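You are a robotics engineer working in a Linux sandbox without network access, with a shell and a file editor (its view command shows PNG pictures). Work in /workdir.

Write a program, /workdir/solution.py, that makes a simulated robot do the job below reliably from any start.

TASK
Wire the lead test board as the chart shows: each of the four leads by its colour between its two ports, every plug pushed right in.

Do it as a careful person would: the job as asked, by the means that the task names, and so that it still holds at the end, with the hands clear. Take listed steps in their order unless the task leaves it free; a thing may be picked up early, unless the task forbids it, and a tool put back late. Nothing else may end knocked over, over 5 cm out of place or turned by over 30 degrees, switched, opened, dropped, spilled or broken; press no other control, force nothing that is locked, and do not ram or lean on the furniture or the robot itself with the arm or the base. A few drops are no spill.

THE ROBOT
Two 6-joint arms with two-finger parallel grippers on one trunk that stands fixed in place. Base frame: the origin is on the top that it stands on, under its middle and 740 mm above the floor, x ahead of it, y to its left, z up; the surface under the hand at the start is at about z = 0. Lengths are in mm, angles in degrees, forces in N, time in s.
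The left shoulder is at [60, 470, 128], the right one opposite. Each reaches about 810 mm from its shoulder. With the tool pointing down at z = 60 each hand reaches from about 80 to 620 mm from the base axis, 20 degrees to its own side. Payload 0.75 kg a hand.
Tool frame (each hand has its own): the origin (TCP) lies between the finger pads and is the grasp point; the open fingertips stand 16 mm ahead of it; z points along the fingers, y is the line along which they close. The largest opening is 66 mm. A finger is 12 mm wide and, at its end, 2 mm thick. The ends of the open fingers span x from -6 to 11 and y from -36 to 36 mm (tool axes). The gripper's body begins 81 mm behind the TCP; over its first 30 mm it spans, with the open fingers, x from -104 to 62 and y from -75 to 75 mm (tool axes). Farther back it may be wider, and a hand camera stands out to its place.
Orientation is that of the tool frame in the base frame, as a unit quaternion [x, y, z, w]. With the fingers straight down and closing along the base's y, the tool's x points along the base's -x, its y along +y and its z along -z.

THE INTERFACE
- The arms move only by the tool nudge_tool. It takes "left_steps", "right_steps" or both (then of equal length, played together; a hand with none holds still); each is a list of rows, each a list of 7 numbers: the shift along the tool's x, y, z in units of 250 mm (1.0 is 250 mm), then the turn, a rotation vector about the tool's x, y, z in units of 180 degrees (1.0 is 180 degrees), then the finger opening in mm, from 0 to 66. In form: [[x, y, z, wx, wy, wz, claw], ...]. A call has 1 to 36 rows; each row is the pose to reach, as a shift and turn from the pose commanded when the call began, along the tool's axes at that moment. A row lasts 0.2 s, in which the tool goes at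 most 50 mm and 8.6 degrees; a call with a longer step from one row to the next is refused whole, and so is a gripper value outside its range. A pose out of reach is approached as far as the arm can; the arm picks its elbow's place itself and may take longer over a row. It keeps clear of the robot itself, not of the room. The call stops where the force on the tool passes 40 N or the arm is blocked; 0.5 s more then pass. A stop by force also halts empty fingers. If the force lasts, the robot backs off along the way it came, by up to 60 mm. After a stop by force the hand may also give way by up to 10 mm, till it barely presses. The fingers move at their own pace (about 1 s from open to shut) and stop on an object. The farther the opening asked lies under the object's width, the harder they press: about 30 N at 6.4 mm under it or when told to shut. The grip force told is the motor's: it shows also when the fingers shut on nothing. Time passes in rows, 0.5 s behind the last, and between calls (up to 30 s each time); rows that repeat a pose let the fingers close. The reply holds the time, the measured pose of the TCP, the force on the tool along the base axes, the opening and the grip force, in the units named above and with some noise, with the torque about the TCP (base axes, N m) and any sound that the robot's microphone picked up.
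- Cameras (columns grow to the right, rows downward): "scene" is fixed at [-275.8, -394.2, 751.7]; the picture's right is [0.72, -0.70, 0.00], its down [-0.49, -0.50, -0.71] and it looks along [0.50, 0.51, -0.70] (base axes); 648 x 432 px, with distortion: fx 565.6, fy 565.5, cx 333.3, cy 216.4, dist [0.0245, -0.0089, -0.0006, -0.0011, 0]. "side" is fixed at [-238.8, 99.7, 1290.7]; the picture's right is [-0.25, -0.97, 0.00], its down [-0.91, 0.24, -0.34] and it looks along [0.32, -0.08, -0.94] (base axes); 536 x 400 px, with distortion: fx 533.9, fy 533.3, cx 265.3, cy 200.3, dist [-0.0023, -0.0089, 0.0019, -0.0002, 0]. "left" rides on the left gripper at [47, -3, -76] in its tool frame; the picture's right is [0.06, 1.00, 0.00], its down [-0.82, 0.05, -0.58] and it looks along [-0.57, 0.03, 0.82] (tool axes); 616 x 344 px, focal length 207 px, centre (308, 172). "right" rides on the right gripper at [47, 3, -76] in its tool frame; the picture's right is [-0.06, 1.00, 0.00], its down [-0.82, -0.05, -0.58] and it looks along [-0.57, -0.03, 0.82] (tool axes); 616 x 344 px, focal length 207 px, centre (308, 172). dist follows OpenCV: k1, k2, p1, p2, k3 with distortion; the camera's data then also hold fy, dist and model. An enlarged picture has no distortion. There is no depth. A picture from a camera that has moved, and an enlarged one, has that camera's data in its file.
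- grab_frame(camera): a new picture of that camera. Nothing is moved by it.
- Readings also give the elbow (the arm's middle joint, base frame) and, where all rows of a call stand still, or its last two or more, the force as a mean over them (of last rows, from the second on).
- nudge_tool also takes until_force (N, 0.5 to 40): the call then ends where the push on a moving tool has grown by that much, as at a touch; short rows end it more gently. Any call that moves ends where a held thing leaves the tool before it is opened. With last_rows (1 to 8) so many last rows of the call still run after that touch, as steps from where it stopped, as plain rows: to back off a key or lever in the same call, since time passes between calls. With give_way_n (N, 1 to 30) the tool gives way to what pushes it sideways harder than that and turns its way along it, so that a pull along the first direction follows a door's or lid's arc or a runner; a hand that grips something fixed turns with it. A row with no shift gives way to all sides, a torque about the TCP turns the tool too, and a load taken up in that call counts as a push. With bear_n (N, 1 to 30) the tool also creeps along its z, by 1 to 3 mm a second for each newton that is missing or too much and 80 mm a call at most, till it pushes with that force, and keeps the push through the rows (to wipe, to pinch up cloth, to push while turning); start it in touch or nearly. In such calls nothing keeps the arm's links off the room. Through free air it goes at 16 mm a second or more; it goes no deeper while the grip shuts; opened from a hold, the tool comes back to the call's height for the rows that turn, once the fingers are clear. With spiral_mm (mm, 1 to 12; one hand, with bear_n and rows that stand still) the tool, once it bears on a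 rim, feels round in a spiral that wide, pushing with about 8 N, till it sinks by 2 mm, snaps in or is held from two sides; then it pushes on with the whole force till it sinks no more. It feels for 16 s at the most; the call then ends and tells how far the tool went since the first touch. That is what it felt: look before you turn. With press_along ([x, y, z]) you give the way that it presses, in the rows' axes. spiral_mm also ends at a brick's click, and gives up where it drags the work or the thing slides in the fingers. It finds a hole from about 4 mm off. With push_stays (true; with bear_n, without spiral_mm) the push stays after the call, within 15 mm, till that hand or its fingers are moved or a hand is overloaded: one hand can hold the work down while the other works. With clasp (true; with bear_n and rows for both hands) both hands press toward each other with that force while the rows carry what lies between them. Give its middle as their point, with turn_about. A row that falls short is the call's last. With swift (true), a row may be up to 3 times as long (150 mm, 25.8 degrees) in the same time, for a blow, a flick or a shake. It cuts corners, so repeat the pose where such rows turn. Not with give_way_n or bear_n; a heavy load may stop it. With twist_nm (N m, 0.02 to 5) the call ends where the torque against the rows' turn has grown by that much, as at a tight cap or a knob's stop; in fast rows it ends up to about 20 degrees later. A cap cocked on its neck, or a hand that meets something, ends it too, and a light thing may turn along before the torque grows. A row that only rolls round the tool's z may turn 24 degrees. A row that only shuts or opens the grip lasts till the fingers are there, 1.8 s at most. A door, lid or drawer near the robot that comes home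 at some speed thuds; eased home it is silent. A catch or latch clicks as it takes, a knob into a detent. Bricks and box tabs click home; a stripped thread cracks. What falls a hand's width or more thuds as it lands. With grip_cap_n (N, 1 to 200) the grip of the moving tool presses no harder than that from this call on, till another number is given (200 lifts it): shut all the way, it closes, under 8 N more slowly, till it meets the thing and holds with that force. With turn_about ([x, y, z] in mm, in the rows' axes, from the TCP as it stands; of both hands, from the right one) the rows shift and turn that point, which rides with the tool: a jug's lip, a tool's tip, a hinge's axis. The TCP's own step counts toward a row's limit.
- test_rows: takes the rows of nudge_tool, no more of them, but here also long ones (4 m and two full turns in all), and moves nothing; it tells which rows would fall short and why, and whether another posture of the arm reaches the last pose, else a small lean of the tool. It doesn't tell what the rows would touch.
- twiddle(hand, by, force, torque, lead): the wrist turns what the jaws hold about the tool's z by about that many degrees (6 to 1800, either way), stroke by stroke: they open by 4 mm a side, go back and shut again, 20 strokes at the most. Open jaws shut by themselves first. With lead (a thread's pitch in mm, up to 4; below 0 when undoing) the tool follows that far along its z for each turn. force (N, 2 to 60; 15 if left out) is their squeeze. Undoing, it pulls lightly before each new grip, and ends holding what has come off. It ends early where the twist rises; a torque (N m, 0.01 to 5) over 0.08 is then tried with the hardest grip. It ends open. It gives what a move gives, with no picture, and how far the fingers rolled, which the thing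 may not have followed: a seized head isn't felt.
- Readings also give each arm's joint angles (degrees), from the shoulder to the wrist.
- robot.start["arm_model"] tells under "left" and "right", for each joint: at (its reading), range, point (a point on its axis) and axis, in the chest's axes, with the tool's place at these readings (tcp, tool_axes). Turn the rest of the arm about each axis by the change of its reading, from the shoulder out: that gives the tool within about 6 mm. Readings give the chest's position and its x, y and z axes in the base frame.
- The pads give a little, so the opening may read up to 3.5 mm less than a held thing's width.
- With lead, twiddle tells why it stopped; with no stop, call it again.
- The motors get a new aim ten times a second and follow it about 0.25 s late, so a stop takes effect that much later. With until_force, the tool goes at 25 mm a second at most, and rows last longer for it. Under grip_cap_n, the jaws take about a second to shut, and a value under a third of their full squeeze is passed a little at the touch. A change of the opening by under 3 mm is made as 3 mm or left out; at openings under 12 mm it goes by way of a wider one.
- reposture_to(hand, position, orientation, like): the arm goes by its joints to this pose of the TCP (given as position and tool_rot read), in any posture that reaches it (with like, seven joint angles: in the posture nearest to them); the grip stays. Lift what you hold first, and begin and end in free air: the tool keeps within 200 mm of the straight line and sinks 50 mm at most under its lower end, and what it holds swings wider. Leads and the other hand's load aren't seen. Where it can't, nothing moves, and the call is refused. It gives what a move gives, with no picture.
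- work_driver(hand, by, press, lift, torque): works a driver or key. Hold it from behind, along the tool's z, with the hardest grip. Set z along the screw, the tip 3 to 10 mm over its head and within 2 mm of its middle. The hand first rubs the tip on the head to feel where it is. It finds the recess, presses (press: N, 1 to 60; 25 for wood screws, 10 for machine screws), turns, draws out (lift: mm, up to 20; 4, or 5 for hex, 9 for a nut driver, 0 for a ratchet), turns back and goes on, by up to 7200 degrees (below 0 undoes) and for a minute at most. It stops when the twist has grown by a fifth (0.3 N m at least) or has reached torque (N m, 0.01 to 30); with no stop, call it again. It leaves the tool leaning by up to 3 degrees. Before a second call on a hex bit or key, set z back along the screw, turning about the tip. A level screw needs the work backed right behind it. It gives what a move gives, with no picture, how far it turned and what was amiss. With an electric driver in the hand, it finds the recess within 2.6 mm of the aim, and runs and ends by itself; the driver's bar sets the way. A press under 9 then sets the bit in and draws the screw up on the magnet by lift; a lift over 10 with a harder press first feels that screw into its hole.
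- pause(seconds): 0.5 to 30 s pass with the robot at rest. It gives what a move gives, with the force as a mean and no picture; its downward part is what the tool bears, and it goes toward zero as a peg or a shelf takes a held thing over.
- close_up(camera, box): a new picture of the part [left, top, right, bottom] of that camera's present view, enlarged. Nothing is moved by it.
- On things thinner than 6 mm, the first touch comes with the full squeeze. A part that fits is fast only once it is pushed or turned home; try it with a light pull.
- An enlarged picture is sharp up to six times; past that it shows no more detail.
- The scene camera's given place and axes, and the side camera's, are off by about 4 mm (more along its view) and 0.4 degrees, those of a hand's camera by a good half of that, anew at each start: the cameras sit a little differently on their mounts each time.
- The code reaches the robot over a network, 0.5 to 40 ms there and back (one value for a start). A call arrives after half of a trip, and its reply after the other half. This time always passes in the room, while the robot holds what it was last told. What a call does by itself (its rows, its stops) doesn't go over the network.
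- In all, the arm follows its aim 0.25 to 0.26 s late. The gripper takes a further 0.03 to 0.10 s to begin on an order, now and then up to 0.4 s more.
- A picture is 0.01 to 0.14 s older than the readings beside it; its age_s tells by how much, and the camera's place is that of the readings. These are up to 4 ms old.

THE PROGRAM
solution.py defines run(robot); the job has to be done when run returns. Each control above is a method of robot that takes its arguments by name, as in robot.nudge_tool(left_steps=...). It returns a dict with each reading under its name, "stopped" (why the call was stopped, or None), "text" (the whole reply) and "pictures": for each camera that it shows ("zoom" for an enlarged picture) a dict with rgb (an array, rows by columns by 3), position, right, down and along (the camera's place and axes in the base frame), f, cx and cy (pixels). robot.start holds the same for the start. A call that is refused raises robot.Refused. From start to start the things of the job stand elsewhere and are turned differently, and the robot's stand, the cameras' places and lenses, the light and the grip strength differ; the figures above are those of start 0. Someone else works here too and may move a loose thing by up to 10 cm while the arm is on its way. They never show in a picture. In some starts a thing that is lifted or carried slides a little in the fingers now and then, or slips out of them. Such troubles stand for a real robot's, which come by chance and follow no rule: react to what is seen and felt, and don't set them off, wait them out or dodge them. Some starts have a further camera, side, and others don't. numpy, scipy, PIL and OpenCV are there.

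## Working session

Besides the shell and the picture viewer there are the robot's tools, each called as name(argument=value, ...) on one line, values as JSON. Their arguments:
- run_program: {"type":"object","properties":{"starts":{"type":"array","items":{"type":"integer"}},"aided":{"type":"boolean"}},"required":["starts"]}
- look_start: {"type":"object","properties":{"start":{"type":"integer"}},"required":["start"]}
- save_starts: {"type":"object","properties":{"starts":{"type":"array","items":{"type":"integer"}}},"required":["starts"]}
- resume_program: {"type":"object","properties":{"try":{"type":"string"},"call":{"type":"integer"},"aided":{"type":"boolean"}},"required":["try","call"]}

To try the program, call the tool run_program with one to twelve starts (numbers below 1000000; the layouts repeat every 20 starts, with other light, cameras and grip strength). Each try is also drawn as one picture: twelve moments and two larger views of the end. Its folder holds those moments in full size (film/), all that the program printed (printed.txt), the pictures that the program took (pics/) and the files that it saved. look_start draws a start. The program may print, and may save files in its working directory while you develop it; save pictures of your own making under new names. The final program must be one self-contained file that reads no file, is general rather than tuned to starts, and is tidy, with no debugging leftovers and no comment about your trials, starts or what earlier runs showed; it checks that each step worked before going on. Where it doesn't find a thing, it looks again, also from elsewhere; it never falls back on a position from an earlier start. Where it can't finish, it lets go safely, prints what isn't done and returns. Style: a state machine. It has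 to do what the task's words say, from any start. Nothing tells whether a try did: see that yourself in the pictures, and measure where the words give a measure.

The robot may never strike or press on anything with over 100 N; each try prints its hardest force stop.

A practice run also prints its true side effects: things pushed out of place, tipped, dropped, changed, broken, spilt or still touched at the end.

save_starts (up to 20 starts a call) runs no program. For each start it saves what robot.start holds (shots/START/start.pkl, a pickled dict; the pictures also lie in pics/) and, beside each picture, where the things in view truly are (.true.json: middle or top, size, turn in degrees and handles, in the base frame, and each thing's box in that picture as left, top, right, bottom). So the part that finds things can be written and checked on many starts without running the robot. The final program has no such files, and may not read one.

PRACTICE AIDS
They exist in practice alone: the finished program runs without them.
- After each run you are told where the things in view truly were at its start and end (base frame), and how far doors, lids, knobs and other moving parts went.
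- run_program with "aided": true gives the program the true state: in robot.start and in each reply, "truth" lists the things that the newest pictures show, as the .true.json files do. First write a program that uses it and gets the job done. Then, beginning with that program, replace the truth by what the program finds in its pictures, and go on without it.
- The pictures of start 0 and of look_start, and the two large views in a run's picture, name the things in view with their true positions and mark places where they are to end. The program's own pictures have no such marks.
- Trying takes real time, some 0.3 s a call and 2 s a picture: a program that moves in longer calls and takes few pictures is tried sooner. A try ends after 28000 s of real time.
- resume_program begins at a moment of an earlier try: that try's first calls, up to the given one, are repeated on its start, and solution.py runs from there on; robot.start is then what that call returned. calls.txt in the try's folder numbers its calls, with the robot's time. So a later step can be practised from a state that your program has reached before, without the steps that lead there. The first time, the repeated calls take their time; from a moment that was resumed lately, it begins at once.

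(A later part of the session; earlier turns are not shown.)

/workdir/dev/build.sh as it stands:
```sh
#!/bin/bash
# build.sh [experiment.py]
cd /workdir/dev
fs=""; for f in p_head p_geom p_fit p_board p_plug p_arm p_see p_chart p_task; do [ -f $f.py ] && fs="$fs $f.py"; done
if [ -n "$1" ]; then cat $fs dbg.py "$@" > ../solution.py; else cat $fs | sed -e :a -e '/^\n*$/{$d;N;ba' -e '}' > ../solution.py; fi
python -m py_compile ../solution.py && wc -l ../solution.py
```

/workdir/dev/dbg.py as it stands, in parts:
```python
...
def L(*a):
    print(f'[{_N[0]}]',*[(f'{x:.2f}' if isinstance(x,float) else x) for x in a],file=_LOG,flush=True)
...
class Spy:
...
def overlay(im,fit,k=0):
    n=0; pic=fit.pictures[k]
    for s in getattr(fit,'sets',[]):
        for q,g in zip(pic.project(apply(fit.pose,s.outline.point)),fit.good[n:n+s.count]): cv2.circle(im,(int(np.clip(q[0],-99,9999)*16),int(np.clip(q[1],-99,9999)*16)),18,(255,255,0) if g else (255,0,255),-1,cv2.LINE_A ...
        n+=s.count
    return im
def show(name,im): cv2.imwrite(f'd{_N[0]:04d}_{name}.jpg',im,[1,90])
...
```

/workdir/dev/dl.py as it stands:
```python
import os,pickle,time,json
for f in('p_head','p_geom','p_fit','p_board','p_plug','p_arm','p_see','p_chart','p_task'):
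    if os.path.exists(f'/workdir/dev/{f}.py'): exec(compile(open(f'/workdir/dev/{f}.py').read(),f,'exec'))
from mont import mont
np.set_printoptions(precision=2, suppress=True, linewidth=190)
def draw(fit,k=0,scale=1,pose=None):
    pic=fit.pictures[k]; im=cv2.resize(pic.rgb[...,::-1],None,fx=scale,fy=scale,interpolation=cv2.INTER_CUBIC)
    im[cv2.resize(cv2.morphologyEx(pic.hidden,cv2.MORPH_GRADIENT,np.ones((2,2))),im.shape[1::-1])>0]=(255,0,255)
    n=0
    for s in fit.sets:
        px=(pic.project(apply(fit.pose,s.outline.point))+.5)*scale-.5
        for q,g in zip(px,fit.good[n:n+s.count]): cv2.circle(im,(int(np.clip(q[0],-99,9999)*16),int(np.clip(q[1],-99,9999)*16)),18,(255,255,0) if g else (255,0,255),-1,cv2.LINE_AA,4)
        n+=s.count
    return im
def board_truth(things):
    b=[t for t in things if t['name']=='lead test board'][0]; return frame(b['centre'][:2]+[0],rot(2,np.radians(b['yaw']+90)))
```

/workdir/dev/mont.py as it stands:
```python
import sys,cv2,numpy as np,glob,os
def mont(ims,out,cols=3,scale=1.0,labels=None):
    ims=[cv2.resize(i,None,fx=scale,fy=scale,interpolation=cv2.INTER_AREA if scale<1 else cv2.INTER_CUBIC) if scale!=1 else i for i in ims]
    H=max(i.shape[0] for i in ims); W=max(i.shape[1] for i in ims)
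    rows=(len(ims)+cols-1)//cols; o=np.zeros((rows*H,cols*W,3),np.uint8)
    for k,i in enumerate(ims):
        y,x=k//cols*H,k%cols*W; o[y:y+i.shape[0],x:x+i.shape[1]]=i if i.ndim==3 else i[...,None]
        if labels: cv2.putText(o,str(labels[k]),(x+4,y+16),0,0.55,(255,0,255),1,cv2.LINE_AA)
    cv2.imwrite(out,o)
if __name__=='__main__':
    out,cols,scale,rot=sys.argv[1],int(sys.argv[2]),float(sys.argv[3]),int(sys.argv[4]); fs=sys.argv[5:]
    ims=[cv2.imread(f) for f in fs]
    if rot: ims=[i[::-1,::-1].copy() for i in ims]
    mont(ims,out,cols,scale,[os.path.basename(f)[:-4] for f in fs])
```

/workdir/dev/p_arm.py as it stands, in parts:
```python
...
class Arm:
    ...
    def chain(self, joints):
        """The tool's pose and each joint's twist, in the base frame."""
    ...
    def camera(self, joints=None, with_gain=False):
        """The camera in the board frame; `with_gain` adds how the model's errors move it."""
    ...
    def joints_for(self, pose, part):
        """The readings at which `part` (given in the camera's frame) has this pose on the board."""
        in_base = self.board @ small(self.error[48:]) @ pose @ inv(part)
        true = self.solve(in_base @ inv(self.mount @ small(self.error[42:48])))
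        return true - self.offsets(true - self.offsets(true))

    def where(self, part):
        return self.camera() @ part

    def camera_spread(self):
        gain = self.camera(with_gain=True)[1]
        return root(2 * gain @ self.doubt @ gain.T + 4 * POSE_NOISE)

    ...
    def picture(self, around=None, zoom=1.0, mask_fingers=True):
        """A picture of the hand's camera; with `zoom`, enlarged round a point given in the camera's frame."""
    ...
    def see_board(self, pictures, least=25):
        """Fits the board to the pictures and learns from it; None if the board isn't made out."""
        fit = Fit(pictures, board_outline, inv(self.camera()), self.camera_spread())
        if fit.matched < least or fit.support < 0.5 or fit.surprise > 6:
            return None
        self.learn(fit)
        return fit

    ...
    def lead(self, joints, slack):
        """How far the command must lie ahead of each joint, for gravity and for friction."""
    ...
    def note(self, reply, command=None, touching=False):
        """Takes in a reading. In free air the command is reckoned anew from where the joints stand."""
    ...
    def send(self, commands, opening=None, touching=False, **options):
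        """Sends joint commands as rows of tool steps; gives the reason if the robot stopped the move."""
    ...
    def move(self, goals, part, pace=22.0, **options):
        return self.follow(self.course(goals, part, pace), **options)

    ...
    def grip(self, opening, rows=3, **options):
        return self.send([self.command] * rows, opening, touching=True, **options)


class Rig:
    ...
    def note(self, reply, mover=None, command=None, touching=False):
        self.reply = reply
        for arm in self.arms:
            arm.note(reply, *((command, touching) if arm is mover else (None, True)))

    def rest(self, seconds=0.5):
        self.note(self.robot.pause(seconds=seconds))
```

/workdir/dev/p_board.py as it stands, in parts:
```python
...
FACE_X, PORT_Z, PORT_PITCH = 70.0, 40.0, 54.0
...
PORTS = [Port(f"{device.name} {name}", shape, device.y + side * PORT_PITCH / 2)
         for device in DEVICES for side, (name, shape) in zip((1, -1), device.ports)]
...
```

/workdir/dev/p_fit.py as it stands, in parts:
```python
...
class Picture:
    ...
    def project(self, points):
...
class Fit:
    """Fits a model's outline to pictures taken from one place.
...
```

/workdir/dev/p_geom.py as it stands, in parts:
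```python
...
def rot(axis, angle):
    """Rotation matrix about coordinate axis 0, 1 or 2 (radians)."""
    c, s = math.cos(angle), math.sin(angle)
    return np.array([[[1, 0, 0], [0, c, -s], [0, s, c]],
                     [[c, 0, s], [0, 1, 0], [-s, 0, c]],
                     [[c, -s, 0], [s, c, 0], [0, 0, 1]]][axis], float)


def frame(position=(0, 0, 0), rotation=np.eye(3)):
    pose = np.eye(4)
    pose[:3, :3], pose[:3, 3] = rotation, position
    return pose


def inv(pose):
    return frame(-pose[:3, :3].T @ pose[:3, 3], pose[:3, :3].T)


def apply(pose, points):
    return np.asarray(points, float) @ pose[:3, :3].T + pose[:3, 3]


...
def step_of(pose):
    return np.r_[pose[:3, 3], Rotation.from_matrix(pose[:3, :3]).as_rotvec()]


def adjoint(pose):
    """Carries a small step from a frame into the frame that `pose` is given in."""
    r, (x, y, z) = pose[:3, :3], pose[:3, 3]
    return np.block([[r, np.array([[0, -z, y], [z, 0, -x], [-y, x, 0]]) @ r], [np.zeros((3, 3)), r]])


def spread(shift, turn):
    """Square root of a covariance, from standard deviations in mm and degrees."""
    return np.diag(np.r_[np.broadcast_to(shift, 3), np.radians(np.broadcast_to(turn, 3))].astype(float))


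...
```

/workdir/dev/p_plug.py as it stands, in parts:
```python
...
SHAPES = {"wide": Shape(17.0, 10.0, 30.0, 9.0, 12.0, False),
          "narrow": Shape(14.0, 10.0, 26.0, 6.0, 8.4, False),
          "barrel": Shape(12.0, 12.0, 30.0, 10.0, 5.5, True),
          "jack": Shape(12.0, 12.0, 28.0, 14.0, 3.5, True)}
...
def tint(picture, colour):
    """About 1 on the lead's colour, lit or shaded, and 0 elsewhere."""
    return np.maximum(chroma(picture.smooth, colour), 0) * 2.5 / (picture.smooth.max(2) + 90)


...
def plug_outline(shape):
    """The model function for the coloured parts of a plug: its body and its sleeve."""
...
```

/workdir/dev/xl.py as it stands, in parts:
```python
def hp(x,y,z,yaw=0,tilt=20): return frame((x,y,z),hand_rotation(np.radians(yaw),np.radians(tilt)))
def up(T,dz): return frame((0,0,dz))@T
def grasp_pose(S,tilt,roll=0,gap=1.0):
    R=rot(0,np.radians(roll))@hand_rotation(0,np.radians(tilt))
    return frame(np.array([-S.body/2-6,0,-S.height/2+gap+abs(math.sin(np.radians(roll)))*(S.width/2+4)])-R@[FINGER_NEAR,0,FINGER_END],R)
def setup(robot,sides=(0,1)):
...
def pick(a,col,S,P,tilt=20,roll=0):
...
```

```bash
cd /workdir/dev; cat >> xl.py <<'E'
STIFF=np.array([150,170,230,54,80,10.])*1000
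def yield_(a,part,force):
    """joint command offset for a board-frame force at the part"""
    tool,tw=a.chain(a.joints); p=(tool@a.mount@part)[:3,3]; F=a.board[:3,:3]@force
    return tw.T@np.r_[F,np.cross(p,F)]/STIFF
def gauge(a,col,S,held,seat,tag,held0,loose=0):
    pic=a.picture(apply(held,[-12,0,0]),3.5)
    fp=Fit([pic],plug_outline(S),held0,adjoint(held0)@adjoint(frame((-S.body/2,0,0)))@spread((1,.5,.4),(1,1.2,1.5)),[tint(pic,col)]); held=fp.pose
    im=draw(fp)
    pts=np.array([[x,y,z] for x in(-S.body-10,0) for y in(-S.width/2,S.width/2) for z in(-S.height/2,S.height/2+.4)])
    cv2.fillConvexPoly(pic.hidden,cv2.convexHull(pic.project(apply(held,pts)).astype(np.int32)),255)
    pts=np.array([[x,y,z] for x in(0,S.tip) for y in(-S.tip_width/2-.3,S.tip_width/2+.3) for z in(-2.5,2.5)])
    cv2.fillConvexPoly(pic.hidden,cv2.convexHull(pic.project(apply(held,pts)).astype(np.int32)),255)
    f=Fit([pic],board_outline,inv(a.camera()),np.c_[a.camera_spread(),adjoint(inv(a.camera()))@spread((loose,loose/2,loose/4),0)])
    show(tag,overlay(im,f)); T=inv(seat)@inv(f.pose)@held; e=apply(inv(seat)@inv(f.pose),[0,0,0])-apply(T,[0,0,S.height/2]); sl=-e[2]/e[0]; x,y,z=T[:3,3]; tp=apply(T,[S.tip,0,0])
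    L(tag,f'x {x:.2f} y {tp[1]:.2f} z {tp[2]:.2f} | ztouch {tp[2]+sl*(x+S.tip):.2f} xin {x+z/sl:.2f} |',np.degrees(step_of(T)[3:]),'model',apply(inv(seat)@a.where(held),[S.tip,0,0]),f.matched,f.support,'F',np.array(a.rig.reply[a.side+'_force']),'slip',step_of(inv(held0)@held)[[0,2,4]]*[1,1,57])
    return held,T,tp[2]+sl*(x+S.tip),x+z/sl
def press(a,goal,part,force,n=2,dead=.05):
    q=a.joints_for(goal,part); way=q-a.joints
    slack=np.where(np.abs(way)>np.radians(dead),np.sign(way),0)
    c=q+a.lead(q,slack)+yield_(a,part,np.array(force,float))
    return a.send([a.command+(c-a.command)*(k+1)/n for k in range(n)],touching=True)
def leave(a,S,held,seat):
    a.note(a.rig.reply)
    a.grip(S.width+10,5); a.rig.rest(); a.note(a.rig.reply)
    a.move([frame((-8,0,25))@a.where(a.hand),frame((-20,0,60))@a.where(a.hand)],a.hand,pace=8)
    show('after',a.picture(apply(inv(a.camera()),seat[:3,3]),4).rgb[...,::-1])
E
cat > x6.py <<'E'
def insert(a,col,S,port,held,g,trials=4):
    seat=frame((FACE_X,port.y,PORT_Z)); held0=held
    def back(d,y=0,z=0): return frame((-d-S.tip,y,z))@seat
    a.move([up(back(40),20),back(12)],held); a.see_board([a.picture(),a.picture(apply(held,[-8,0,0]),3.5)])
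    for t in range(trials):
        L('--- trial',col,port.name,t)
        a.move([back(5)],held,pace=4); a.see_board([a.picture(),a.picture(apply(held,[-8,0,0]),3.5)])
        a.move([back(2)],held,pace=4)
        for k in range(3):
            e=(inv(back(2))@a.where(held))[:3,3]
            if np.hypot(e[1],e[2])<.6: break
            a.move([back(1.5)],held,pace=4,hold=0)
        held,T,zt,xi=gauge(a,col,S,held,seat,'near',held0)
        trim=np.zeros(2); inside=False
        for k in range(10):
            y=0 if k==0 else 1.5*(-1)**k
            press(a,back(0,y+trim[0],trim[1]),held,(3.5,0,0))
            held,T,zt,xi=gauge(a,col,S,held,seat,'touch',held0)
            tp=apply(T,[S.tip,0,0])
            if tp[0]>1.5: inside=True; break
            trim-=.5*np.array([tp[1]-y,zt])
        L('RESULT',inside,k)
        if t<trials-1:
            press(a,back(3),held,(-2,0,0)); a.move([back(8)],held,pace=4)
    if inside:
        for F in (5,7.5,10,12.5,15,17.5,20,22.5,25,27.5):
            x=min((inv(seat)@a.where(held))[0,3]+1.5,0)
            press(a,frame((x,0,0))@seat,held,(F,0,0)); snap='snap' in a.rig.reply['text']
            held,T,zt,xi=gauge(a,col,S,held,seat,f'push{F}',held0,2)
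            if snap: break
        press(a,seat,held,(0,0,0)); gauge(a,col,S,held,seat,f'relax',held0,2)
    leave(a,S,held,seat)
def run(robot):
    robot=Spy(robot); rig=setup(robot); l,r=rig.arms
    S=SHAPES['narrow']; held,g=pick(l,'blue',S,frame((10,55,13),rot(2,-np.pi/2)),14,7)
    insert(l,'blue',S,PORTS[0],held,g)
    S=SHAPES['barrel']; held,g=pick(l,'yellow',S,frame((-86,55,14),rot(2,-np.pi/2)))
    insert(l,'yellow',S,PORTS[4],held,g)
    S=SHAPES['wide']; held,g=pick(l,'yellow',S,frame((-130,55,13),rot(2,-np.pi/2)))
    insert(l,'yellow',S,PORTS[2],held,g)
    l.move([hp(-70,280,150)],l.hand)
    S=SHAPES['jack']; held,g=pick(r,'green',S,frame((10,-55,14),rot(2,np.pi/2)))
    insert(r,'green',S,PORTS[5],held,g)
E
python - <<'E'
exec(open('/workdir/dev/dl.py').read())
exec(open('/workdir/dev/xl.py').read())
P=frame((10,55,13),rot(2,-np.pi/2)); H=P@grasp_pose(SHAPES['narrow'],14,7); print(apply(H,[[0,75,-81],[0,-75,-81]]))
E
./build.sh xl.py x6.py
```

```text
[[ 72.73  89.51 114.87]
 [-76.15  89.51  96.59]]
870 ../solution.py
```

run_program(starts=[19], aided=true)

```text
start 19: the program ran to its end; ended at 292 s after 406 calls; force stops 0; side effects: none; picture: runs/012_start19/film.png
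truly, at the start (base frame, mm): red lead middle [188.0, -216.0, 10.0]; red wide plug middle [165.0, -73.0, 13.0], turned 0.0 degrees; red narrow plug middle [209.0, -71.0, 13.0], turned 0.0 degrees; yellow lead middle [185.0, 213.0, 10.0]; yellow wide plug middle [164.0, 69.0, 13.0], turned -180.0 degrees; yellow barrel plug middle [208.0, 69.0, 14.0], turned -180.0 degrees; blue lead middle [281.0, 213.0, 10.0]; blue wide plug middle [260.0, 69.0, 13.0], turned -180.0 degrees; blue narrow plug middle [304.0, 69.0, 13.0], turned -180.0 degrees; green lead middle [284.0, -215.0, 10.0]; green jack plug middle [261.0, -68.0, 14.0], turned 0.0 degrees; green jack plug middle [305.0, -68.0, 14.0], turned 0.0 degrees; lead test board middle [294.0, -1.0, 69.0], turned -90.0 degrees; wiring chart middle [593.0, 2.0, 133.0], turned -89.0 degrees; blue polishing cloth middle [359.0, 524.0, 18.0], its own corners [[299.0, 597.0, 9.0], [337.0, 515.0, 1.0], [346.0, 469.0, 4.0], [412.0, 604.0, 1.0]], 26% lying open
truly, at the end (base frame, mm): red lead middle [194.0, -211.0, 10.0]; red wide plug middle [176.0, -68.0, 13.0], turned -2.0 degrees; red narrow plug middle [221.0, -67.0, 13.0], turned -2.0 degrees; yellow lead middle [292.0, 93.0, 14.0]; yellow wide plug middle [348.0, 110.0, 15.0], turned -64.0 degrees; yellow barrel plug middle [356.0, -68.0, 14.0], turned -128.0 degrees; blue lead middle [291.0, 244.0, 11.0]; blue wide plug middle [277.0, 77.0, 13.0], turned 178.0 degrees; blue narrow plug middle [355.0, 269.0, 14.0], turned -28.0 degrees; green lead middle [278.0, -210.0, 11.0]; green jack plug middle [274.0, -63.0, 14.0], turned -2.0 degrees; green jack plug middle [339.0, -100.0, 14.0], turned -69.0 degrees; lead test board middle [310.0, 4.0, 69.0], turned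 -91.0 degrees; wiring chart middle [593.0, 2.0, 133.0], turned -89.0 degrees; blue polishing cloth middle [359.0, 524.0, 18.0], its own corners [[299.0, 597.0, 9.0], [337.0, 515.0, 1.0], [346.0, 469.0, 4.0], [412.0, 604.0, 1.0]], 26% lying open
```

```bash
cd /workdir/runs/012_start19; grep -v -E '\] (held|board|plug|at )' log.txt | sed 's/  */ /g' | cut -c1-200 | head -150
```

```text
[30] in hand [-0.2 0.04 -2.21] [ 2.39 -0.82 -0.07]
[31] grip 13.60 24.30
[37] --- trial blue METER IN 0
[45] near x -7.91 y 0.10 z -0.99 | ztouch -2.85 xin -8.85 | [-0.13 0.76 -0.73] model [-1.97 -0.01 -0.96] 37 1.00 F [ 7.2 -6.2 -2.2] slip [-0.29 0.12 0.43]
[47] touch x -6.35 y -0.75 z -0.69 | ztouch -1.02 xin -7.01 | [0. 0.61 0.5 ] model [-0.23 -0.73 -0.64] 29 0.76 F [-7.9 5. -2.8] slip [-0.46 -0.19 1.08]
[49] touch x -5.69 y -1.25 z -0.44 | ztouch -0.15 xin -6.16 | [ 0.14 -0.05 0.44] model [ 0.32 -1.1 -0.42] 30 1.00 F [ 4.8 -5.9 -4.1] slip [-0.57 -0.18 1.03]
[51] touch x -5.48 y 0.58 z -0.51 | ztouch -0.02 xin -6.06 | [-0.32 -0.3 0.11] model [ 0.53 0.48 -0.63] 30 1.00 F [ 5.2 -8.3 -6.5] slip [-0.56 -0.17 0.99]
[53] touch x -5.34 y -0.66 z -0.53 | ztouch 0.08 xin -5.92 | [ 0.06 -0.06 0.04] model [ 0.67 -0.11 -0.32] 30 1.00 F [-8.6 8. -5.3] slip [-0.55 -0.19 1. ]
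[55] touch x -5.35 y -0.36 z -0.53 | ztouch 0.08 xin -5.92 | [ 0.13 -0.08 0.05] model [ 0.74 -0.33 -0.4 ] 29 0.97 F [ 5.2 -8.5 -4.7] slip [-0.58 -0.17 0.97]
[57] touch x -5.45 y -0.14 z -0.48 | ztouch 0.04 xin -5.97 | [ 0.1 -0.12 0.05] model [ 0.62 -0.14 -0.38] 29 0.97 F [ 6.4 -6.9 -5.3] slip [-0.6 -0.15 0.94]
[59] touch x -5.60 y 0.68 z -0.51 | ztouch -0.14 xin -6.16 | [ 0.07 -0.07 0.04] model [ 0.56 0.57 -0.41] 29 0.97 F [ 5.9 -8.9 -6.5] slip [-0.57 -0.18 0.96]
[61] touch x -5.85 y 0.52 z 0.31 | ztouch 0.44 xin -5.60 | [ 0.41 -0.69 -0.2 ] model [0.24 0.18 0.4 ] 31 1.00 F [ -4.5 4.7 -11.1] slip [-0.88 -0.13 0.36]
[63] touch x -5.79 y 0.44 z 0.12 | ztouch 0.32 xin -5.68 | [-0.2 -0.14 0.01] model [0.27 0.09 0.2 ] 30 1.00 F [ -3.3 -1.3 -10.7] slip [-0.92 -0.14 0.47]
[65] touch x -5.37 y -0.59 z 0.06 | ztouch 0.67 xin -5.31 | [-0.34 -0.13 0.28] model [ 0.61 -0.36 0.1 ] 30 1.00 F [-7.9 6.6 -2.6] slip [-0.92 -0.11 0.38]
[65] RESULT False 9
[67] --- trial blue METER IN 1
[75] near x -6.99 y -0.84 z 0.68 | ztouch -0.27 xin -6.29 | [ 0.11 -0.12 -0.16] model [-0.79 -0.35 0.9 ] 29 0.97 F [ 1.8 -1.2 -5. ] slip [-0.94 -0.14 0.43]
[77] touch x -5.84 y -1.05 z 0.60 | ztouch 0.75 xin -5.21 | [-0.14 0.15 -0.27] model [ 0.34 -0.97 0.72] 31 1.00 F [-8.9 5.4 -2.1] slip [-1.21 -0.38 0.73]
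[79] touch x -4.96 y -1.08 z 0.60 | ztouch 1.59 xin -4.35 | [-0.25 -0.17 -0.08] model [ 1.04 -1.02 0.61] 31 1.00 F [-1.1 -0.9 5.6] slip [-1.17 -0.37 0.67]
[81] touch x -4.85 y -0.07 z 0.64 | ztouch 1.72 xin -4.22 | [-0.04 -0.41 -0.45] model [1.12 0.02 0.64] 31 1.00 F [ 5.1 -8.1 -2.5] slip [-1.17 -0.33 0.66]
[83] touch x -4.84 y 0.07 z 0.59 | ztouch 1.69 xin -4.26 | [-0.01 -0.41 -0.2 ] model [1.11 0.13 0.53] 32 1.00 F [-9.8 6.5 4.4] slip [-1.18 -0.34 0.66]
[85] touch x -4.61 y 0.06 z 0.16 | ztouch 1.47 xin -4.53 | [-0.29 -0.71 -0.32] model [1.45 0.12 0.15] 32 1.00 F [-5.9 -2.3 13.5] slip [-1.14 -0.14 0.33]
[87] touch x -4.23 y -0.40 z 0.22 | ztouch 1.91 xin -4.05 | [-0.15 -0.4 0.01] model [ 1.86 -0.36 0.28] 31 1.00 F [-11.1 8.5 4.4] slip [-1.12 -0.09 0.31]
[87] RESULT True 5
[89] --- trial blue METER IN 2
[96] near x -7.11 y 0.62 z -0.20 | ztouch -1.29 xin -7.27 | [-0.12 0.39 0.28] model [-0.98 -0.15 -0.26] 28 0.72 F [-4.7 3.6 0.1] slip [-1.14 -0.17 0.42]
[98] touch x -4.93 y -0.77 z 0.34 | ztouch 1.37 xin -4.61 | [-0.27 -0.26 -0.07] model [ 1.06 -0.74 0.27] 31 1.00 F [-0.1 -3.9 0.4] slip [-1.17 -0.13 0.35]
[100] touch x -4.86 y -0.74 z 0.28 | ztouch 1.37 xin -4.60 | [-0.27 -0.35 0.05] model [ 1.19 -0.69 0.31] 31 1.00 F [-6.2 4.2 1.2] slip [-1.18 -0.14 0.37]
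[102] touch x -4.78 y -0.05 z 0.08 | ztouch 1.24 xin -4.75 | [-0.34 -0.46 -0.17] model [1.29 0.01 0.06] 31 1.00 F [ 2.5 -8.6 5.3] slip [-1.12 -0.13 0.36]
[104] touch x -4.60 y -0.09 z 0.20 | ztouch 1.53 xin -4.46 | [-0.35 -0.62 0.08] model [ 1.48 -0.03 0.22] 31 1.00 F [-10.5 6.8 4. ] slip [-1.16 -0.12 0.33]
[106] touch x -4.56 y -0.16 z -0.40 | ztouch 0.98 xin -5.04 | [-0.54 -0.64 -0.26] model [ 1.51 -0.16 -0.32] 30 0.97 F [-3.8 -4.6 10.3] slip [-1.05 0.11 0.07]
[108] touch x -4.56 y -0.04 z -0.27 | ztouch 1.10 xin -4.91 | [-0.34 -0.58 0.11] model [ 1.54 -0.03 -0.23] 30 1.00 F [-11.2 6.7 4. ] slip [-0.99 0.12 0.02]
[110] touch x -4.08 y 0.42 z -1.40 | ztouch 0.43 xin -5.53 | [-0.68 0.14 -0.13] model [ 1.95 0.15 -1.54] 30 0.97 F [-2.2 -5.4 12.1] slip [-0.65 0.03 0.62]
[110] RESULT True 6
[112] --- trial blue METER IN 3
[118] near x -7.70 y -0.65 z -0.17 | ztouch -1.78 xin -7.88 | [ 0.08 -0.05 -0.32] model [-1.83 -0.43 -0.26] 36 0.97 F [-6.3 4.7 0.5] slip [-0.57 0.02 0.58]
[120] touch x -4.84 y -0.68 z 1.05 | ztouch 2.15 xin -3.72 | [ 0.03 -0.01 -0.34] model [ 1.26 -0.58 1.09] 31 1.00 F [-11.9 5.5 2.2] slip [-0.62 0.05 0.68]
[122] touch x -4.84 y -1.12 z -0.42 | ztouch 0.68 xin -5.36 | [ 0.33 -0.71 -0.57] model [ 1.35 -1.11 -0.31] 31 0.97 F [-1.2 -0.9 5.8] slip [-1.12 0.19 -0.04]
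[124] touch x -4.97 y 0.61 z -0.28 | ztouch 0.71 xin -5.31 | [ 0.08 -0.47 -0.7 ] model [ 1.19 0.58 -0.13] 31 1.00 F [ 1.8 -6.8 -1.8] slip [-1.1 0.18 -0.13]
[126] touch x -4.54 y 0.48 z -0.30 | ztouch 1.11 xin -4.88 | [-0.22 -0.23 -0.03] model [ 1.66 0.48 -0.23] 30 1.00 F [-10.9 6.9 2.4] slip [-1.08 0.15 0. ]
[128] touch x -4.48 y 0.38 z -0.30 | ztouch 1.17 xin -4.82 | [ 0.03 -0.29 -0.2 ] model [ 1.73 0.38 -0.18] 30 1.00 F [-0.7 -2.5 7.9] slip [-1.12 0.19 -0.05]
[128] RESULT True 4
[130] push5 x -3.74 y -0.15 z -0.24 | ztouch 1.98 xin -3.97 | [ 0.27 0.14 -0.27] model [ 2.35 0.07 -0.25] 32 1.00 F [-16.5 7.4 -0.4] slip [-1.06 0.17 -0.07]
[132] push7.5 x -3.10 y -0.29 z -0.13 | ztouch 2.74 xin -3.20 | [ 0.17 0.34 -0.18] model [ 3.33 -0.12 -0.1 ] 31 1.00 F [-15.8 4.6 -5.7] slip [-1.11 0.21 -0.1 ]
[134] push10 x -3.02 y -0.20 z -0.19 | ztouch 2.76 xin -3.17 | [0.1 0.44 0.08] model [ 3.62 -0.01 -0.17] 32 1.00 F [-18.3 5.1 -4.9] slip [-1.11 0.16 0.01]
[136] push12.5 x -2.62 y -0.44 z -0.26 | ztouch 3.07 xin -2.85 | [ 0.14 0.33 -0.45] model [ 5.11 -0.23 -0.07] 32 1.00 F [-15.3 0.6 -3.6] slip [-1.34 -0.04 0.2 ]
[138] push15 x -2.24 y -0.12 z -0.08 | ztouch 3.56 xin -2.30 | [-0.03 0.18 -0.23] model [7.81 0.29 0.56] 33 1.00 F [-16.6 0.8 -3. ] slip [-1.54 -0.29 0.71]
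[140] push17.5 x 7.23 y 0.39 z 1.47 | ztouch 13.90 xin 8.79 | [-0.44 -0.05 -0.39] model [12.81 0.39 1.35] 0 0.00 F [-6.4 -2.7 -8.7] slip [-2.16 -0.99 1.86]
[142] push20 x 12.23 y 5.08 z 4.48 | ztouch 20.26 xin 17.10 | [-0.64 -2.53 1.31] model [17.5 1.8 4.3] 7 0.19 F [-4.6 -4.6 -9.9] slip [-0.24 0.22 0.56]
[144] push22.5 x 13.30 y 3.73 z 4.65 | ztouch 21.56 xin 18.36 | [-0.3 -1.95 -1.68] model [17.43 0.83 4.43] 7 0.18 F [-16.6 6. -3.6] slip [-0.32 0.33 0.57]
[146] push25 x 13.16 y 4.11 z 4.57 | ztouch 21.52 xin 18.10 | [-0.22 -1.81 -0.48] model [17.4 0.87 4.43] 11 0.28 F [-20.4 6.9 -2.9] slip [-0.37 0.32 0.55]
[148] push27.5 x 13.74 y 0.81 z 4.83 | ztouch 22.05 xin 19.01 | [-0.16 -2.16 -0.72] model [19.36 0.71 4.78] 9 0.22 F [-14.9 1. -7.4] slip [-0.21 0.32 0.52]
[150] relax x 0.14 y 0.82 z 1.44 | ztouch 7.25 xin 1.68 | [ 0.07 0.23 -0.06] model [7.54 0.87 1.64] 0 0.00 F [ 5.7 -3.7 -2.8] slip [-0.15 0.31 0.59]
[166] in hand [ 1.41 -1.19 -0.11] [-0.22 -0.19 -0.59]
[167] grip 10.60 23.50
[173] --- trial yellow PHONE DOCK POWER 0
[181] near x -11.21 y -2.18 z 2.29 | ztouch 1.47 xin -8.00 | [-0.49 -0.75 -0.18] model [-1.56 -2.68 2.82] 32 0.94 F [ 5.1 -10.8 -2.8] slip [ 0.02 0.16 -0.48]
[183] touch x -4.39 y 3.07 z 1.03 | ztouch 4.79 xin -3.07 | [-0.13 -0.81 0.54] model [5.72 2.7 1.74] 27 0.84 F [-6. 10.3 -0.1] slip [-0.01 0.2 -0.54]
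[183] RESULT True 0
[185] --- trial yellow PHONE DOCK POWER 1
[191] near x -10.82 y 0.85 z -0.84 | ztouch -1.42 xin -11.92 | [-0.13 0.44 0.26] model [-0.89 0.49 -0.5 ] 31 0.82 F [-7. 16.2 -1. ] slip [ 0.05 0.09 -0.4 ]
[193] touch x -4.64 y 2.26 z 0.80 | ztouch 4.46 xin -3.56 | [ 0.05 -0.33 0.53] model [5.61 2.25 1.25] 26 0.79 F [-8.1 15.8 -1.2] slip [-0.11 0.13 -0.48]
[193] RESULT True 0
[195] --- trial yellow PHONE DOCK POWER 2
[201] near x -11.72 y -0.28 z -0.57 | ztouch -1.75 xin -12.53 | [ 0.12 0.04 -0.41] model [-1.72 -0.18 -0.5 ] 31 0.86 F [-5.8 16.5 -1.7] slip [-0.1 0.06 -0.35]
[203] touch x -4.48 y 3.31 z 0.53 | ztouch 4.27 xin -3.85 | [ 0.19 -0.56 0.53] model [5.82 2.9 0.68] 28 0.74 F [-8.6 15.4 -1. ] slip [-0.15 0.18 -0.52]
[203] RESULT True 0
[205] --- trial yellow PHONE DOCK POWER 3
[213] near x -10.60 y 0.91 z -2.84 | ztouch -3.26 xin -14.58 | [ 0.31 0.35 -0.08] model [-0.51 1.07 -2.52] 38 0.97 F [-6.6 16.6 -0.1] slip [-0.07 0.05 -0.36]
[215] touch x -4.48 y 0.92 z 1.97 | ztouch 5.67 xin -1.75 | [-0.18 -0.8 0.56] model [5.78 0.9 2.05] 29 0.94 F [ 5. -14.8 -0.7] slip [-0.13 0.13 -0.43]
[215] RESULT True 0
[217] push5 x -4.74 y -0.12 z 3.90 | ztouch 7.49 xin 0.90 | [-0.21 -0.26 0.24] model [ 6.11 -0.16 4.02] 24 0.86 F [-15.6 19.2 2.6] slip [-0.2 0.17 -0.41]
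[219] push7.5 x -4.73 y -0.26 z 3.86 | ztouch 7.46 xin 0.76 | [-0.2 -0.56 0.76] model [ 6.19 -0.34 4.02] 25 0.81 F [-19.3 19.8 3.2] slip [-0.28 0.38 -0.83]
[221] push10 x -4.60 y -0.55 z 3.54 | ztouch 7.23 xin 0.05 | [ 0.01 -2.09 0.28] model [ 5.89 -0.54 3.72] 29 0.85 F [-13.7 1.5 5.8] slip [-0.55 1.06 -2.45]
[223] push12.5 x -4.63 y -0.57 z 3.34 | ztouch 7.17 xin -0.36 | [ 0.18 -1.69 -0.06] model [ 5.57 -0.64 3.46] 29 0.91 F [-25.8 21. 1.5] slip [-0.8 1.46 -3.31]
[225] push15 x -4.54 y -0.90 z 2.66 | ztouch 6.66 xin -1.45 | [ 0.22 -2.27 -0.32] model [ 5.94 -0.84 2.8 ] 27 0.93 F [-26.4 19.1 0.1] slip [-1.4 2.14 -4.7 ]
[227] push17.5 x -1.97 y -1.18 z -1.26 | ztouch 4.93 xin -3.20 | [ 0.53 1.79 -0.97] model [ 8.38 -1.23 -1.18] 26 0.90 F [-29.9 20.9 -1.2] slip [-0.39 0.96 -1.91]
[229] push20 x 2.37 y -0.41 z -8.53 | ztouch 0.84 xin -8.70 | [ 0.34 0.81 -2.4 ] model [12.88 -0.97 -8.64] 31 0.76 F [-12.4 -17.7 -8.3] slip [-3.18 -0.52 -0.96]
[231] push22.5 x 3.09 y 3.10 z -3.80 | ztouch 5.68 xin -2.22 | [ 0.37 -0.28 0.23] model [17.73 2.07 -3.49] 28 0.97 F [-24. 7.1 -13.6] slip [-3.82 -0.92 -0.41]
[233] push25 x 7.09 y 5.67 z -3.71 | ztouch 7.97 xin 1.34 | [ 0.18 -1.25 3.05] model [22.28 4.23 -3.55] 27 1.00 F [-11.9 -19.9 -6.9] slip [-2.3 -0.45 -0.46]
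[235] push27.5 x 8.85 y 4.46 z -4.05 | ztouch 8.43 xin 2.21 | [ 1.04 -2. -1.1 ] model [24.44 3.13 -3.74] 25 0.96 F [-11.4 -24.3 -3.5] slip [-1.94 -0.32 -0.62]
[237] relax x -2.86 y 2.89 z -0.01 | ztouch 5.06 xin -2.80 | [0.51 0.26 0.6 ] model [11.13 2.78 0.31] 27 0.87 F [ 0.7 -1.7 -3.7] slip [-1.76 -0.4 -0.19]
[249] in hand [-0.43 -0.37 -1. ] [-0.57 0.13 -0.07]
[250] grip 16.00 23.70
[256] --- trial yellow POWER PACK OUT A 0
[262] near x -9.11 y -0.37 z 2.71 | ztouch 2.63 xin -5.99 | [ 0.16 -3.34 -0.17] model [-0.76 -0.42 1.74] 11 0.26 F [-4.3 7.7 0.4] slip [-0.58 0.93 -3.25]
[264] touch x -2.25 y 1.51 z 2.76 | ztouch 7.96 xin 1.20 | [-0.07 -0.68 -0.08] model [6.42 1.59 2.36] 1 0.03 F [-5.5 7.7 -0.5] slip [-0.62 0.92 -3.22]
[264] RESULT True 0
[266] --- trial yellow POWER PACK OUT A 1
[273] near x -10.70 y 1.14 z -0.05 | ztouch -1.39 xin -10.78 | [ 0.28 -0.09 0.16] model [-1.8 -0.02 -0.42] 16 0.32 F [-4.1 8.4 -0.4] slip [-0.51 0.88 -3.36]
[275] touch x -4.23 y 0.71 z 2.92 | ztouch 6.65 xin -0.57 | [-0.05 -0.38 0.18] model [4.77 0.62 2.91] 1 0.03 F [-2.8 5.3 -3. ] slip [-0.61 0.95 -3.32]
[275] RESULT True 0
[277] --- trial yellow POWER PACK OUT A 2
[284] near x -9.99 y 0.69 z 0.06 | ztouch -0.72 xin -9.93 | [-0.11 -0.05 0.14] model [-0.92 -0.24 0.01] 17 0.33 F [-4.4 5.9 1. ] slip [-0.53 0.9 -3.35]
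[286] touch x -4.42 y 2.25 z 0.50 | ztouch 4.07 xin -3.88 | [-0.04 -0.49 0.07] model [4.93 1.38 0.89] 6 0.15 F [-5.2 7.1 0.9] slip [-0.61 0.96 -3.36]
[286] RESULT True 0
[288] --- trial yellow POWER PACK OUT A 3
[296] near x -9.22 y -0.33 z 1.19 | ztouch 1.02 xin -7.72 | [-0.02 -0.07 0. ] model [-0.64 -0.44 0.61] 10 0.26 F [ 0.9 0. -5.3] slip [-0.55 0.92 -3.3 ]
[298] touch x -3.56 y 1.33 z 1.96 | ztouch 6.19 xin -1.15 | [-0.16 -0.53 0.31] model [5.41 1.43 1.91] 1 0.03 F [-4.1 4.1 1. ] slip [-0.63 0.98 -3.35]
[298] RESULT True 0
[300] push5 x 3.69 y 1.13 z 3.32 | ztouch 13.16 xin 7.82 | [-0.56 -0.75 0.02] model [14.32 1. 3.55] 0 0.00 F [-6.2 7.8 0.1] slip [-0.5 0.89 -3.47]
[302] push7.5 x 4.18 y 1.08 z 3.46 | ztouch 13.67 xin 8.48 | [-0.28 -0.75 0.4 ] model [14.43 0.96 3.62] 0 0.00 F [-10.4 10.6 0.1] slip [-0.49 0.88 -3.47]
[304] push10 x 4.03 y 1.00 z 3.35 | ztouch 13.44 xin 8.19 | [-0.08 -0.75 0.22] model [14.41 0.92 3.54] 0 0.00 F [-6.7 -1.9 5.1] slip [-0.52 0.89 -3.46]
[306] push12.5 x 5.93 y 0.67 z 3.30 | ztouch 14.86 xin 10.05 | [-0.03 -0.74 -0.01] model [14.4 0.72 3.23] 0 0.00 F [-10.2 -1.8 5.6] slip [-0.52 0.89 -3.43]
[308] push15 x 3.62 y 0.73 z 2.75 | ztouch 12.53 xin 7.03 | [ 0.01 -0.7 -0.14] model [14.42 0.67 3.01] 0 0.00 F [-16.6 5. 3.8] slip [-0.5 0.86 -3.42]
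[310] push17.5 x 5.21 y 0.60 z 2.80 | ztouch 13.81 xin 8.69 | [-0.05 -0.7 -0. ] model [14.49 0.5 2.82] 0 0.00 F [-13. -4.6 0. ] slip [-0.53 0.88 -3.4 ]
[312] push20 x 5.48 y 0.33 z 2.88 | ztouch 14.05 xin 9.05 | [-0.13 -0.83 -0.18] model [14.53 0.3 2.88] 1 0.03 F [-15.8 -2.5 3.1] slip [-0.53 0.88 -3.4 ]
[314] push22.5 x 6.29 y 0.36 z 2.97 | ztouch 14.75 xin 9.96 | [-0.13 -0.87 -0.19] model [14.63 0.4 2.88] 0 0.00 F [-23.6 3. 3.1] slip [-0.53 0.87 -3.43]
[316] push25 x 6.36 y 0.44 z 2.95 | ztouch 14.67 xin 10.03 | [ 0.13 -1.01 -0.74] model [15.65 0.43 3. ] 2 0.07 F [-22.8 0.8 4.4] slip [-0.63 0.82 -3.25]
[318] push27.5 x 9.55 y 1.65 z 3.55 | ztouch 17.68 xin 14.03 | [-0.14 -0.91 -0.78] model [17.86 0.73 3.63] 1 0.03 F [-23.2 1.9 -2.7] slip [-0.58 0.64 -3.04]
[320] relax x 0.28 y 1.26 z 0.37 | ztouch 7.66 xin 0.77 | [0.26 0.11 0.38] model [9.69 0.87 0.42] 1 0.03 F [-0.5 0.5 1.9] slip [-0.7 0.6 -2.83]
[337] in hand [-0.6 0.69 -0.05] [ 0.2 -0.33 -0.19]
[338] grip 10.80 23.80
[344] --- trial green PHONE DOCK AUDIO 0
[350] near x -13.64 y 1.59 z 3.79 | ztouch 4.05 xin -8.53 | [ 0.18 -0.23 0.2 ] model [-0.93 0.49 0.02] 15 0.45 F [ 3.9 8.8 -3.7] slip [-0.24 0.16 -0.09]
[352] touch x -8.12 y -1.34 z 3.72 | ztouch 7.96 xin -3.12 | [ 0.47 -0.47 -0.37] model [ 4.21 -1.92 0.69] 12 0.38 F [ 0.6 0.8 -1.5] slip [-0.24 0.14 0.03]
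[352] RESULT True 0
[354] --- trial green PHONE DOCK AUDIO 1
[359] near x -14.56 y 1.39 z 3.79 | ztouch 3.38 xin -9.45 | [ 0.2 -0.27 -0.07] model [-2.11 0.34 -0.16] 20 0.65 F [ -5.8 -10.1 0. ] slip [-0.22 0.18 -0.1 ]
[361] touch x -8.03 y -0.24 z 4.78 | ztouch 9.10 xin -1.54 | [ 0.42 -0.34 -0.12] model [ 4.49 -1.01 1.52] 11 0.32 F [-3.4 -4.9 -2.6] slip [-0.23 0.11 0.04]
[361] RESULT True 0
[363] --- trial green PHONE DOCK AUDIO 2
[368] near x -14.57 y 1.26 z 3.79 | ztouch 3.38 xin -9.47 | [ 0.11 -0.31 0.34] model [-2.16 0.22 -0.17] 18 0.58 F [-5.9 -9.5 -0.4] slip [-0.19 0.16 -0.14]
[370] touch x -8.29 y 0.35 z 5.40 | ztouch 9.49 xin -0.98 | [ 0.29 -0.59 -0.24] model [ 4.42 -0.54 2.01] 12 0.34 F [-6.1 -9.8 0.5] slip [-0.17 0.09 -0. ]
[370] RESULT True 0
[372] --- trial green PHONE DOCK AUDIO 3
[378] near x -13.76 y 1.53 z 4.06 | ztouch 4.24 xin -8.27 | [ 0.15 -0.24 -0.02] model [-1.26 0.44 0.08] 15 0.47 F [-4.7 -8.7 -0.5] slip [-0.17 0.12 -0.08]
[380] touch x -9.04 y -1.91 z 3.96 | ztouch 7.55 xin -3.70 | [-0.01 -0.38 -0.49] model [ 3.51 -2.81 0.52] 12 0.41 F [-1.2 -0.7 -0.3] slip [-0.19 0.1 -0.01]
[380] RESULT True 0
[382] push5 x -0.60 y -1.98 z 3.40 | ztouch 13.03 xin 3.90 | [ 0.04 -0.65 -0.55] model [12. -2.03 2.46] 9 0.35 F [-6.2 -8.6 0.2] slip [-0.21 0.17 -0.13]
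[384] push7.5 x 0.28 y -1.69 z 3.18 | ztouch 13.59 xin 4.34 | [ 0.02 -0.88 -1.39] model [13.73 -2. 2.71] 8 0.30 F [-19.7 -15.5 2.8] slip [-0.35 0.42 -0.76]
[386] push10 x 0.83 y -1.45 z 2.99 | ztouch 14.02 xin 3.92 | [-0.26 -2.83 -1.45] model [13.69 -1.59 2.15] 7 0.24 F [-22.5 -14.7 1.3] slip [-0.96 1.56 -3.49]
[388] push12.5 x 0.78 y -2.26 z -1.67 | ztouch 10.40 xin -0.73 | [-0.48 1.8 0.1 ] model [15.39 -1.9 -0.88] 5 0.16 F [-22.9 -13.4 1. ] slip [ 0.34 0.66 -1.59]
[390] push15 x -4.66 y -3.53 z -7.61 | ztouch -0.26 xin -14.19 | [-1.09 0.44 -0.56] model [15.95 -1.81 -1.95] 22 0.55 F [-9.3 9.4 -2. ] slip [-0.09 0.7 -1.81]
[392] push17.5 x -4.93 y -0.89 z -7.40 | ztouch -0.31 xin -14.32 | [-1.14 0.24 -0.01] model [15.98 -1.66 -1.89] 21 0.66 F [-14. 5. -3.6] slip [-0.11 0.69 -1.82]
[394] push20 x -5.36 y -5.99 z -7.07 | ztouch -0.29 xin -14.26 | [-1.23 0.34 0.17] model [15.97 -1.71 -1.69] 31 0.72 F [-17.4 3.2 -6.4] slip [-0.22 0.69 -1.8 ]
[396] push22.5 x -4.94 y -4.44 z -7.58 | ztouch -0.33 xin -14.19 | [-1.19 0.73 0.66] model [16.09 -1.93 -2.16] 25 0.60 F [-20.1 3.1 -6.7] slip [-1.41 0.16 -1.34]
[398] push25 x -0.41 y -5.35 z -6.45 | ztouch 3.95 xin -8.58 | [-1.2 0.77 1.85] model [20.55 -1.15 -0.91] 27 0.77 F [-19.3 3.4 -7.3] slip [-0.53 -0.13 -0.27]
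[400] push27.5 x 6.32 y -7.53 z -1.53 | ztouch 12.90 xin 3.97 | [-0.8 -0.55 0.58] model [27.38 -2.36 5.29] 23 0.96 F [-13.9 9.4 -3.3] slip [-0.1 0.08 0.26]
[402] relax x -4.80 y -4.03 z 0.01 | ztouch 6.73 xin -4.79 | [-0.59 -0.01 -0.02] model [15.26 0.85 5.58] 25 0.81 F [ 4.7 8.3 -0.5] slip [0.05 0. 0.07]
```

```bash
cd /workdir/dev; python - <<'E'
import cv2,glob
from mont import mont
fs=[glob.glob(f'../runs/012_start19/pics/*')]
print(sorted(fs[0])[:60:6],len(fs[0]))
ns=[45,47,49,51,53,61,65,75,77,79,81,87,120,128,132,138]
ims=[cv2.imread(glob.glob(f'../runs/012_start19/d{n:04d}_*.jpg')[0])[::-1,::-1][10:170,228:388] for n in ns]
mont(ims,'../v/a.png',6,2,ns)
E
```

```text
['../runs/012_start19/pics/000_left.json', '../runs/012_start19/pics/000_side.json', '../runs/012_start19/pics/006_left.json', '../runs/012_start19/pics/013_zoom.json', '../runs/012_start19/pics/020_right.json', '../runs/012_start19/pics/028_zoom.json', '../runs/012_start19/pics/035_zoom.json', '../runs/012_start19/pics/043_left.json', '../runs/012_start19/pics/047_zoom.json', '../runs/012_start19/pics/057_zoom.json'] 372
```

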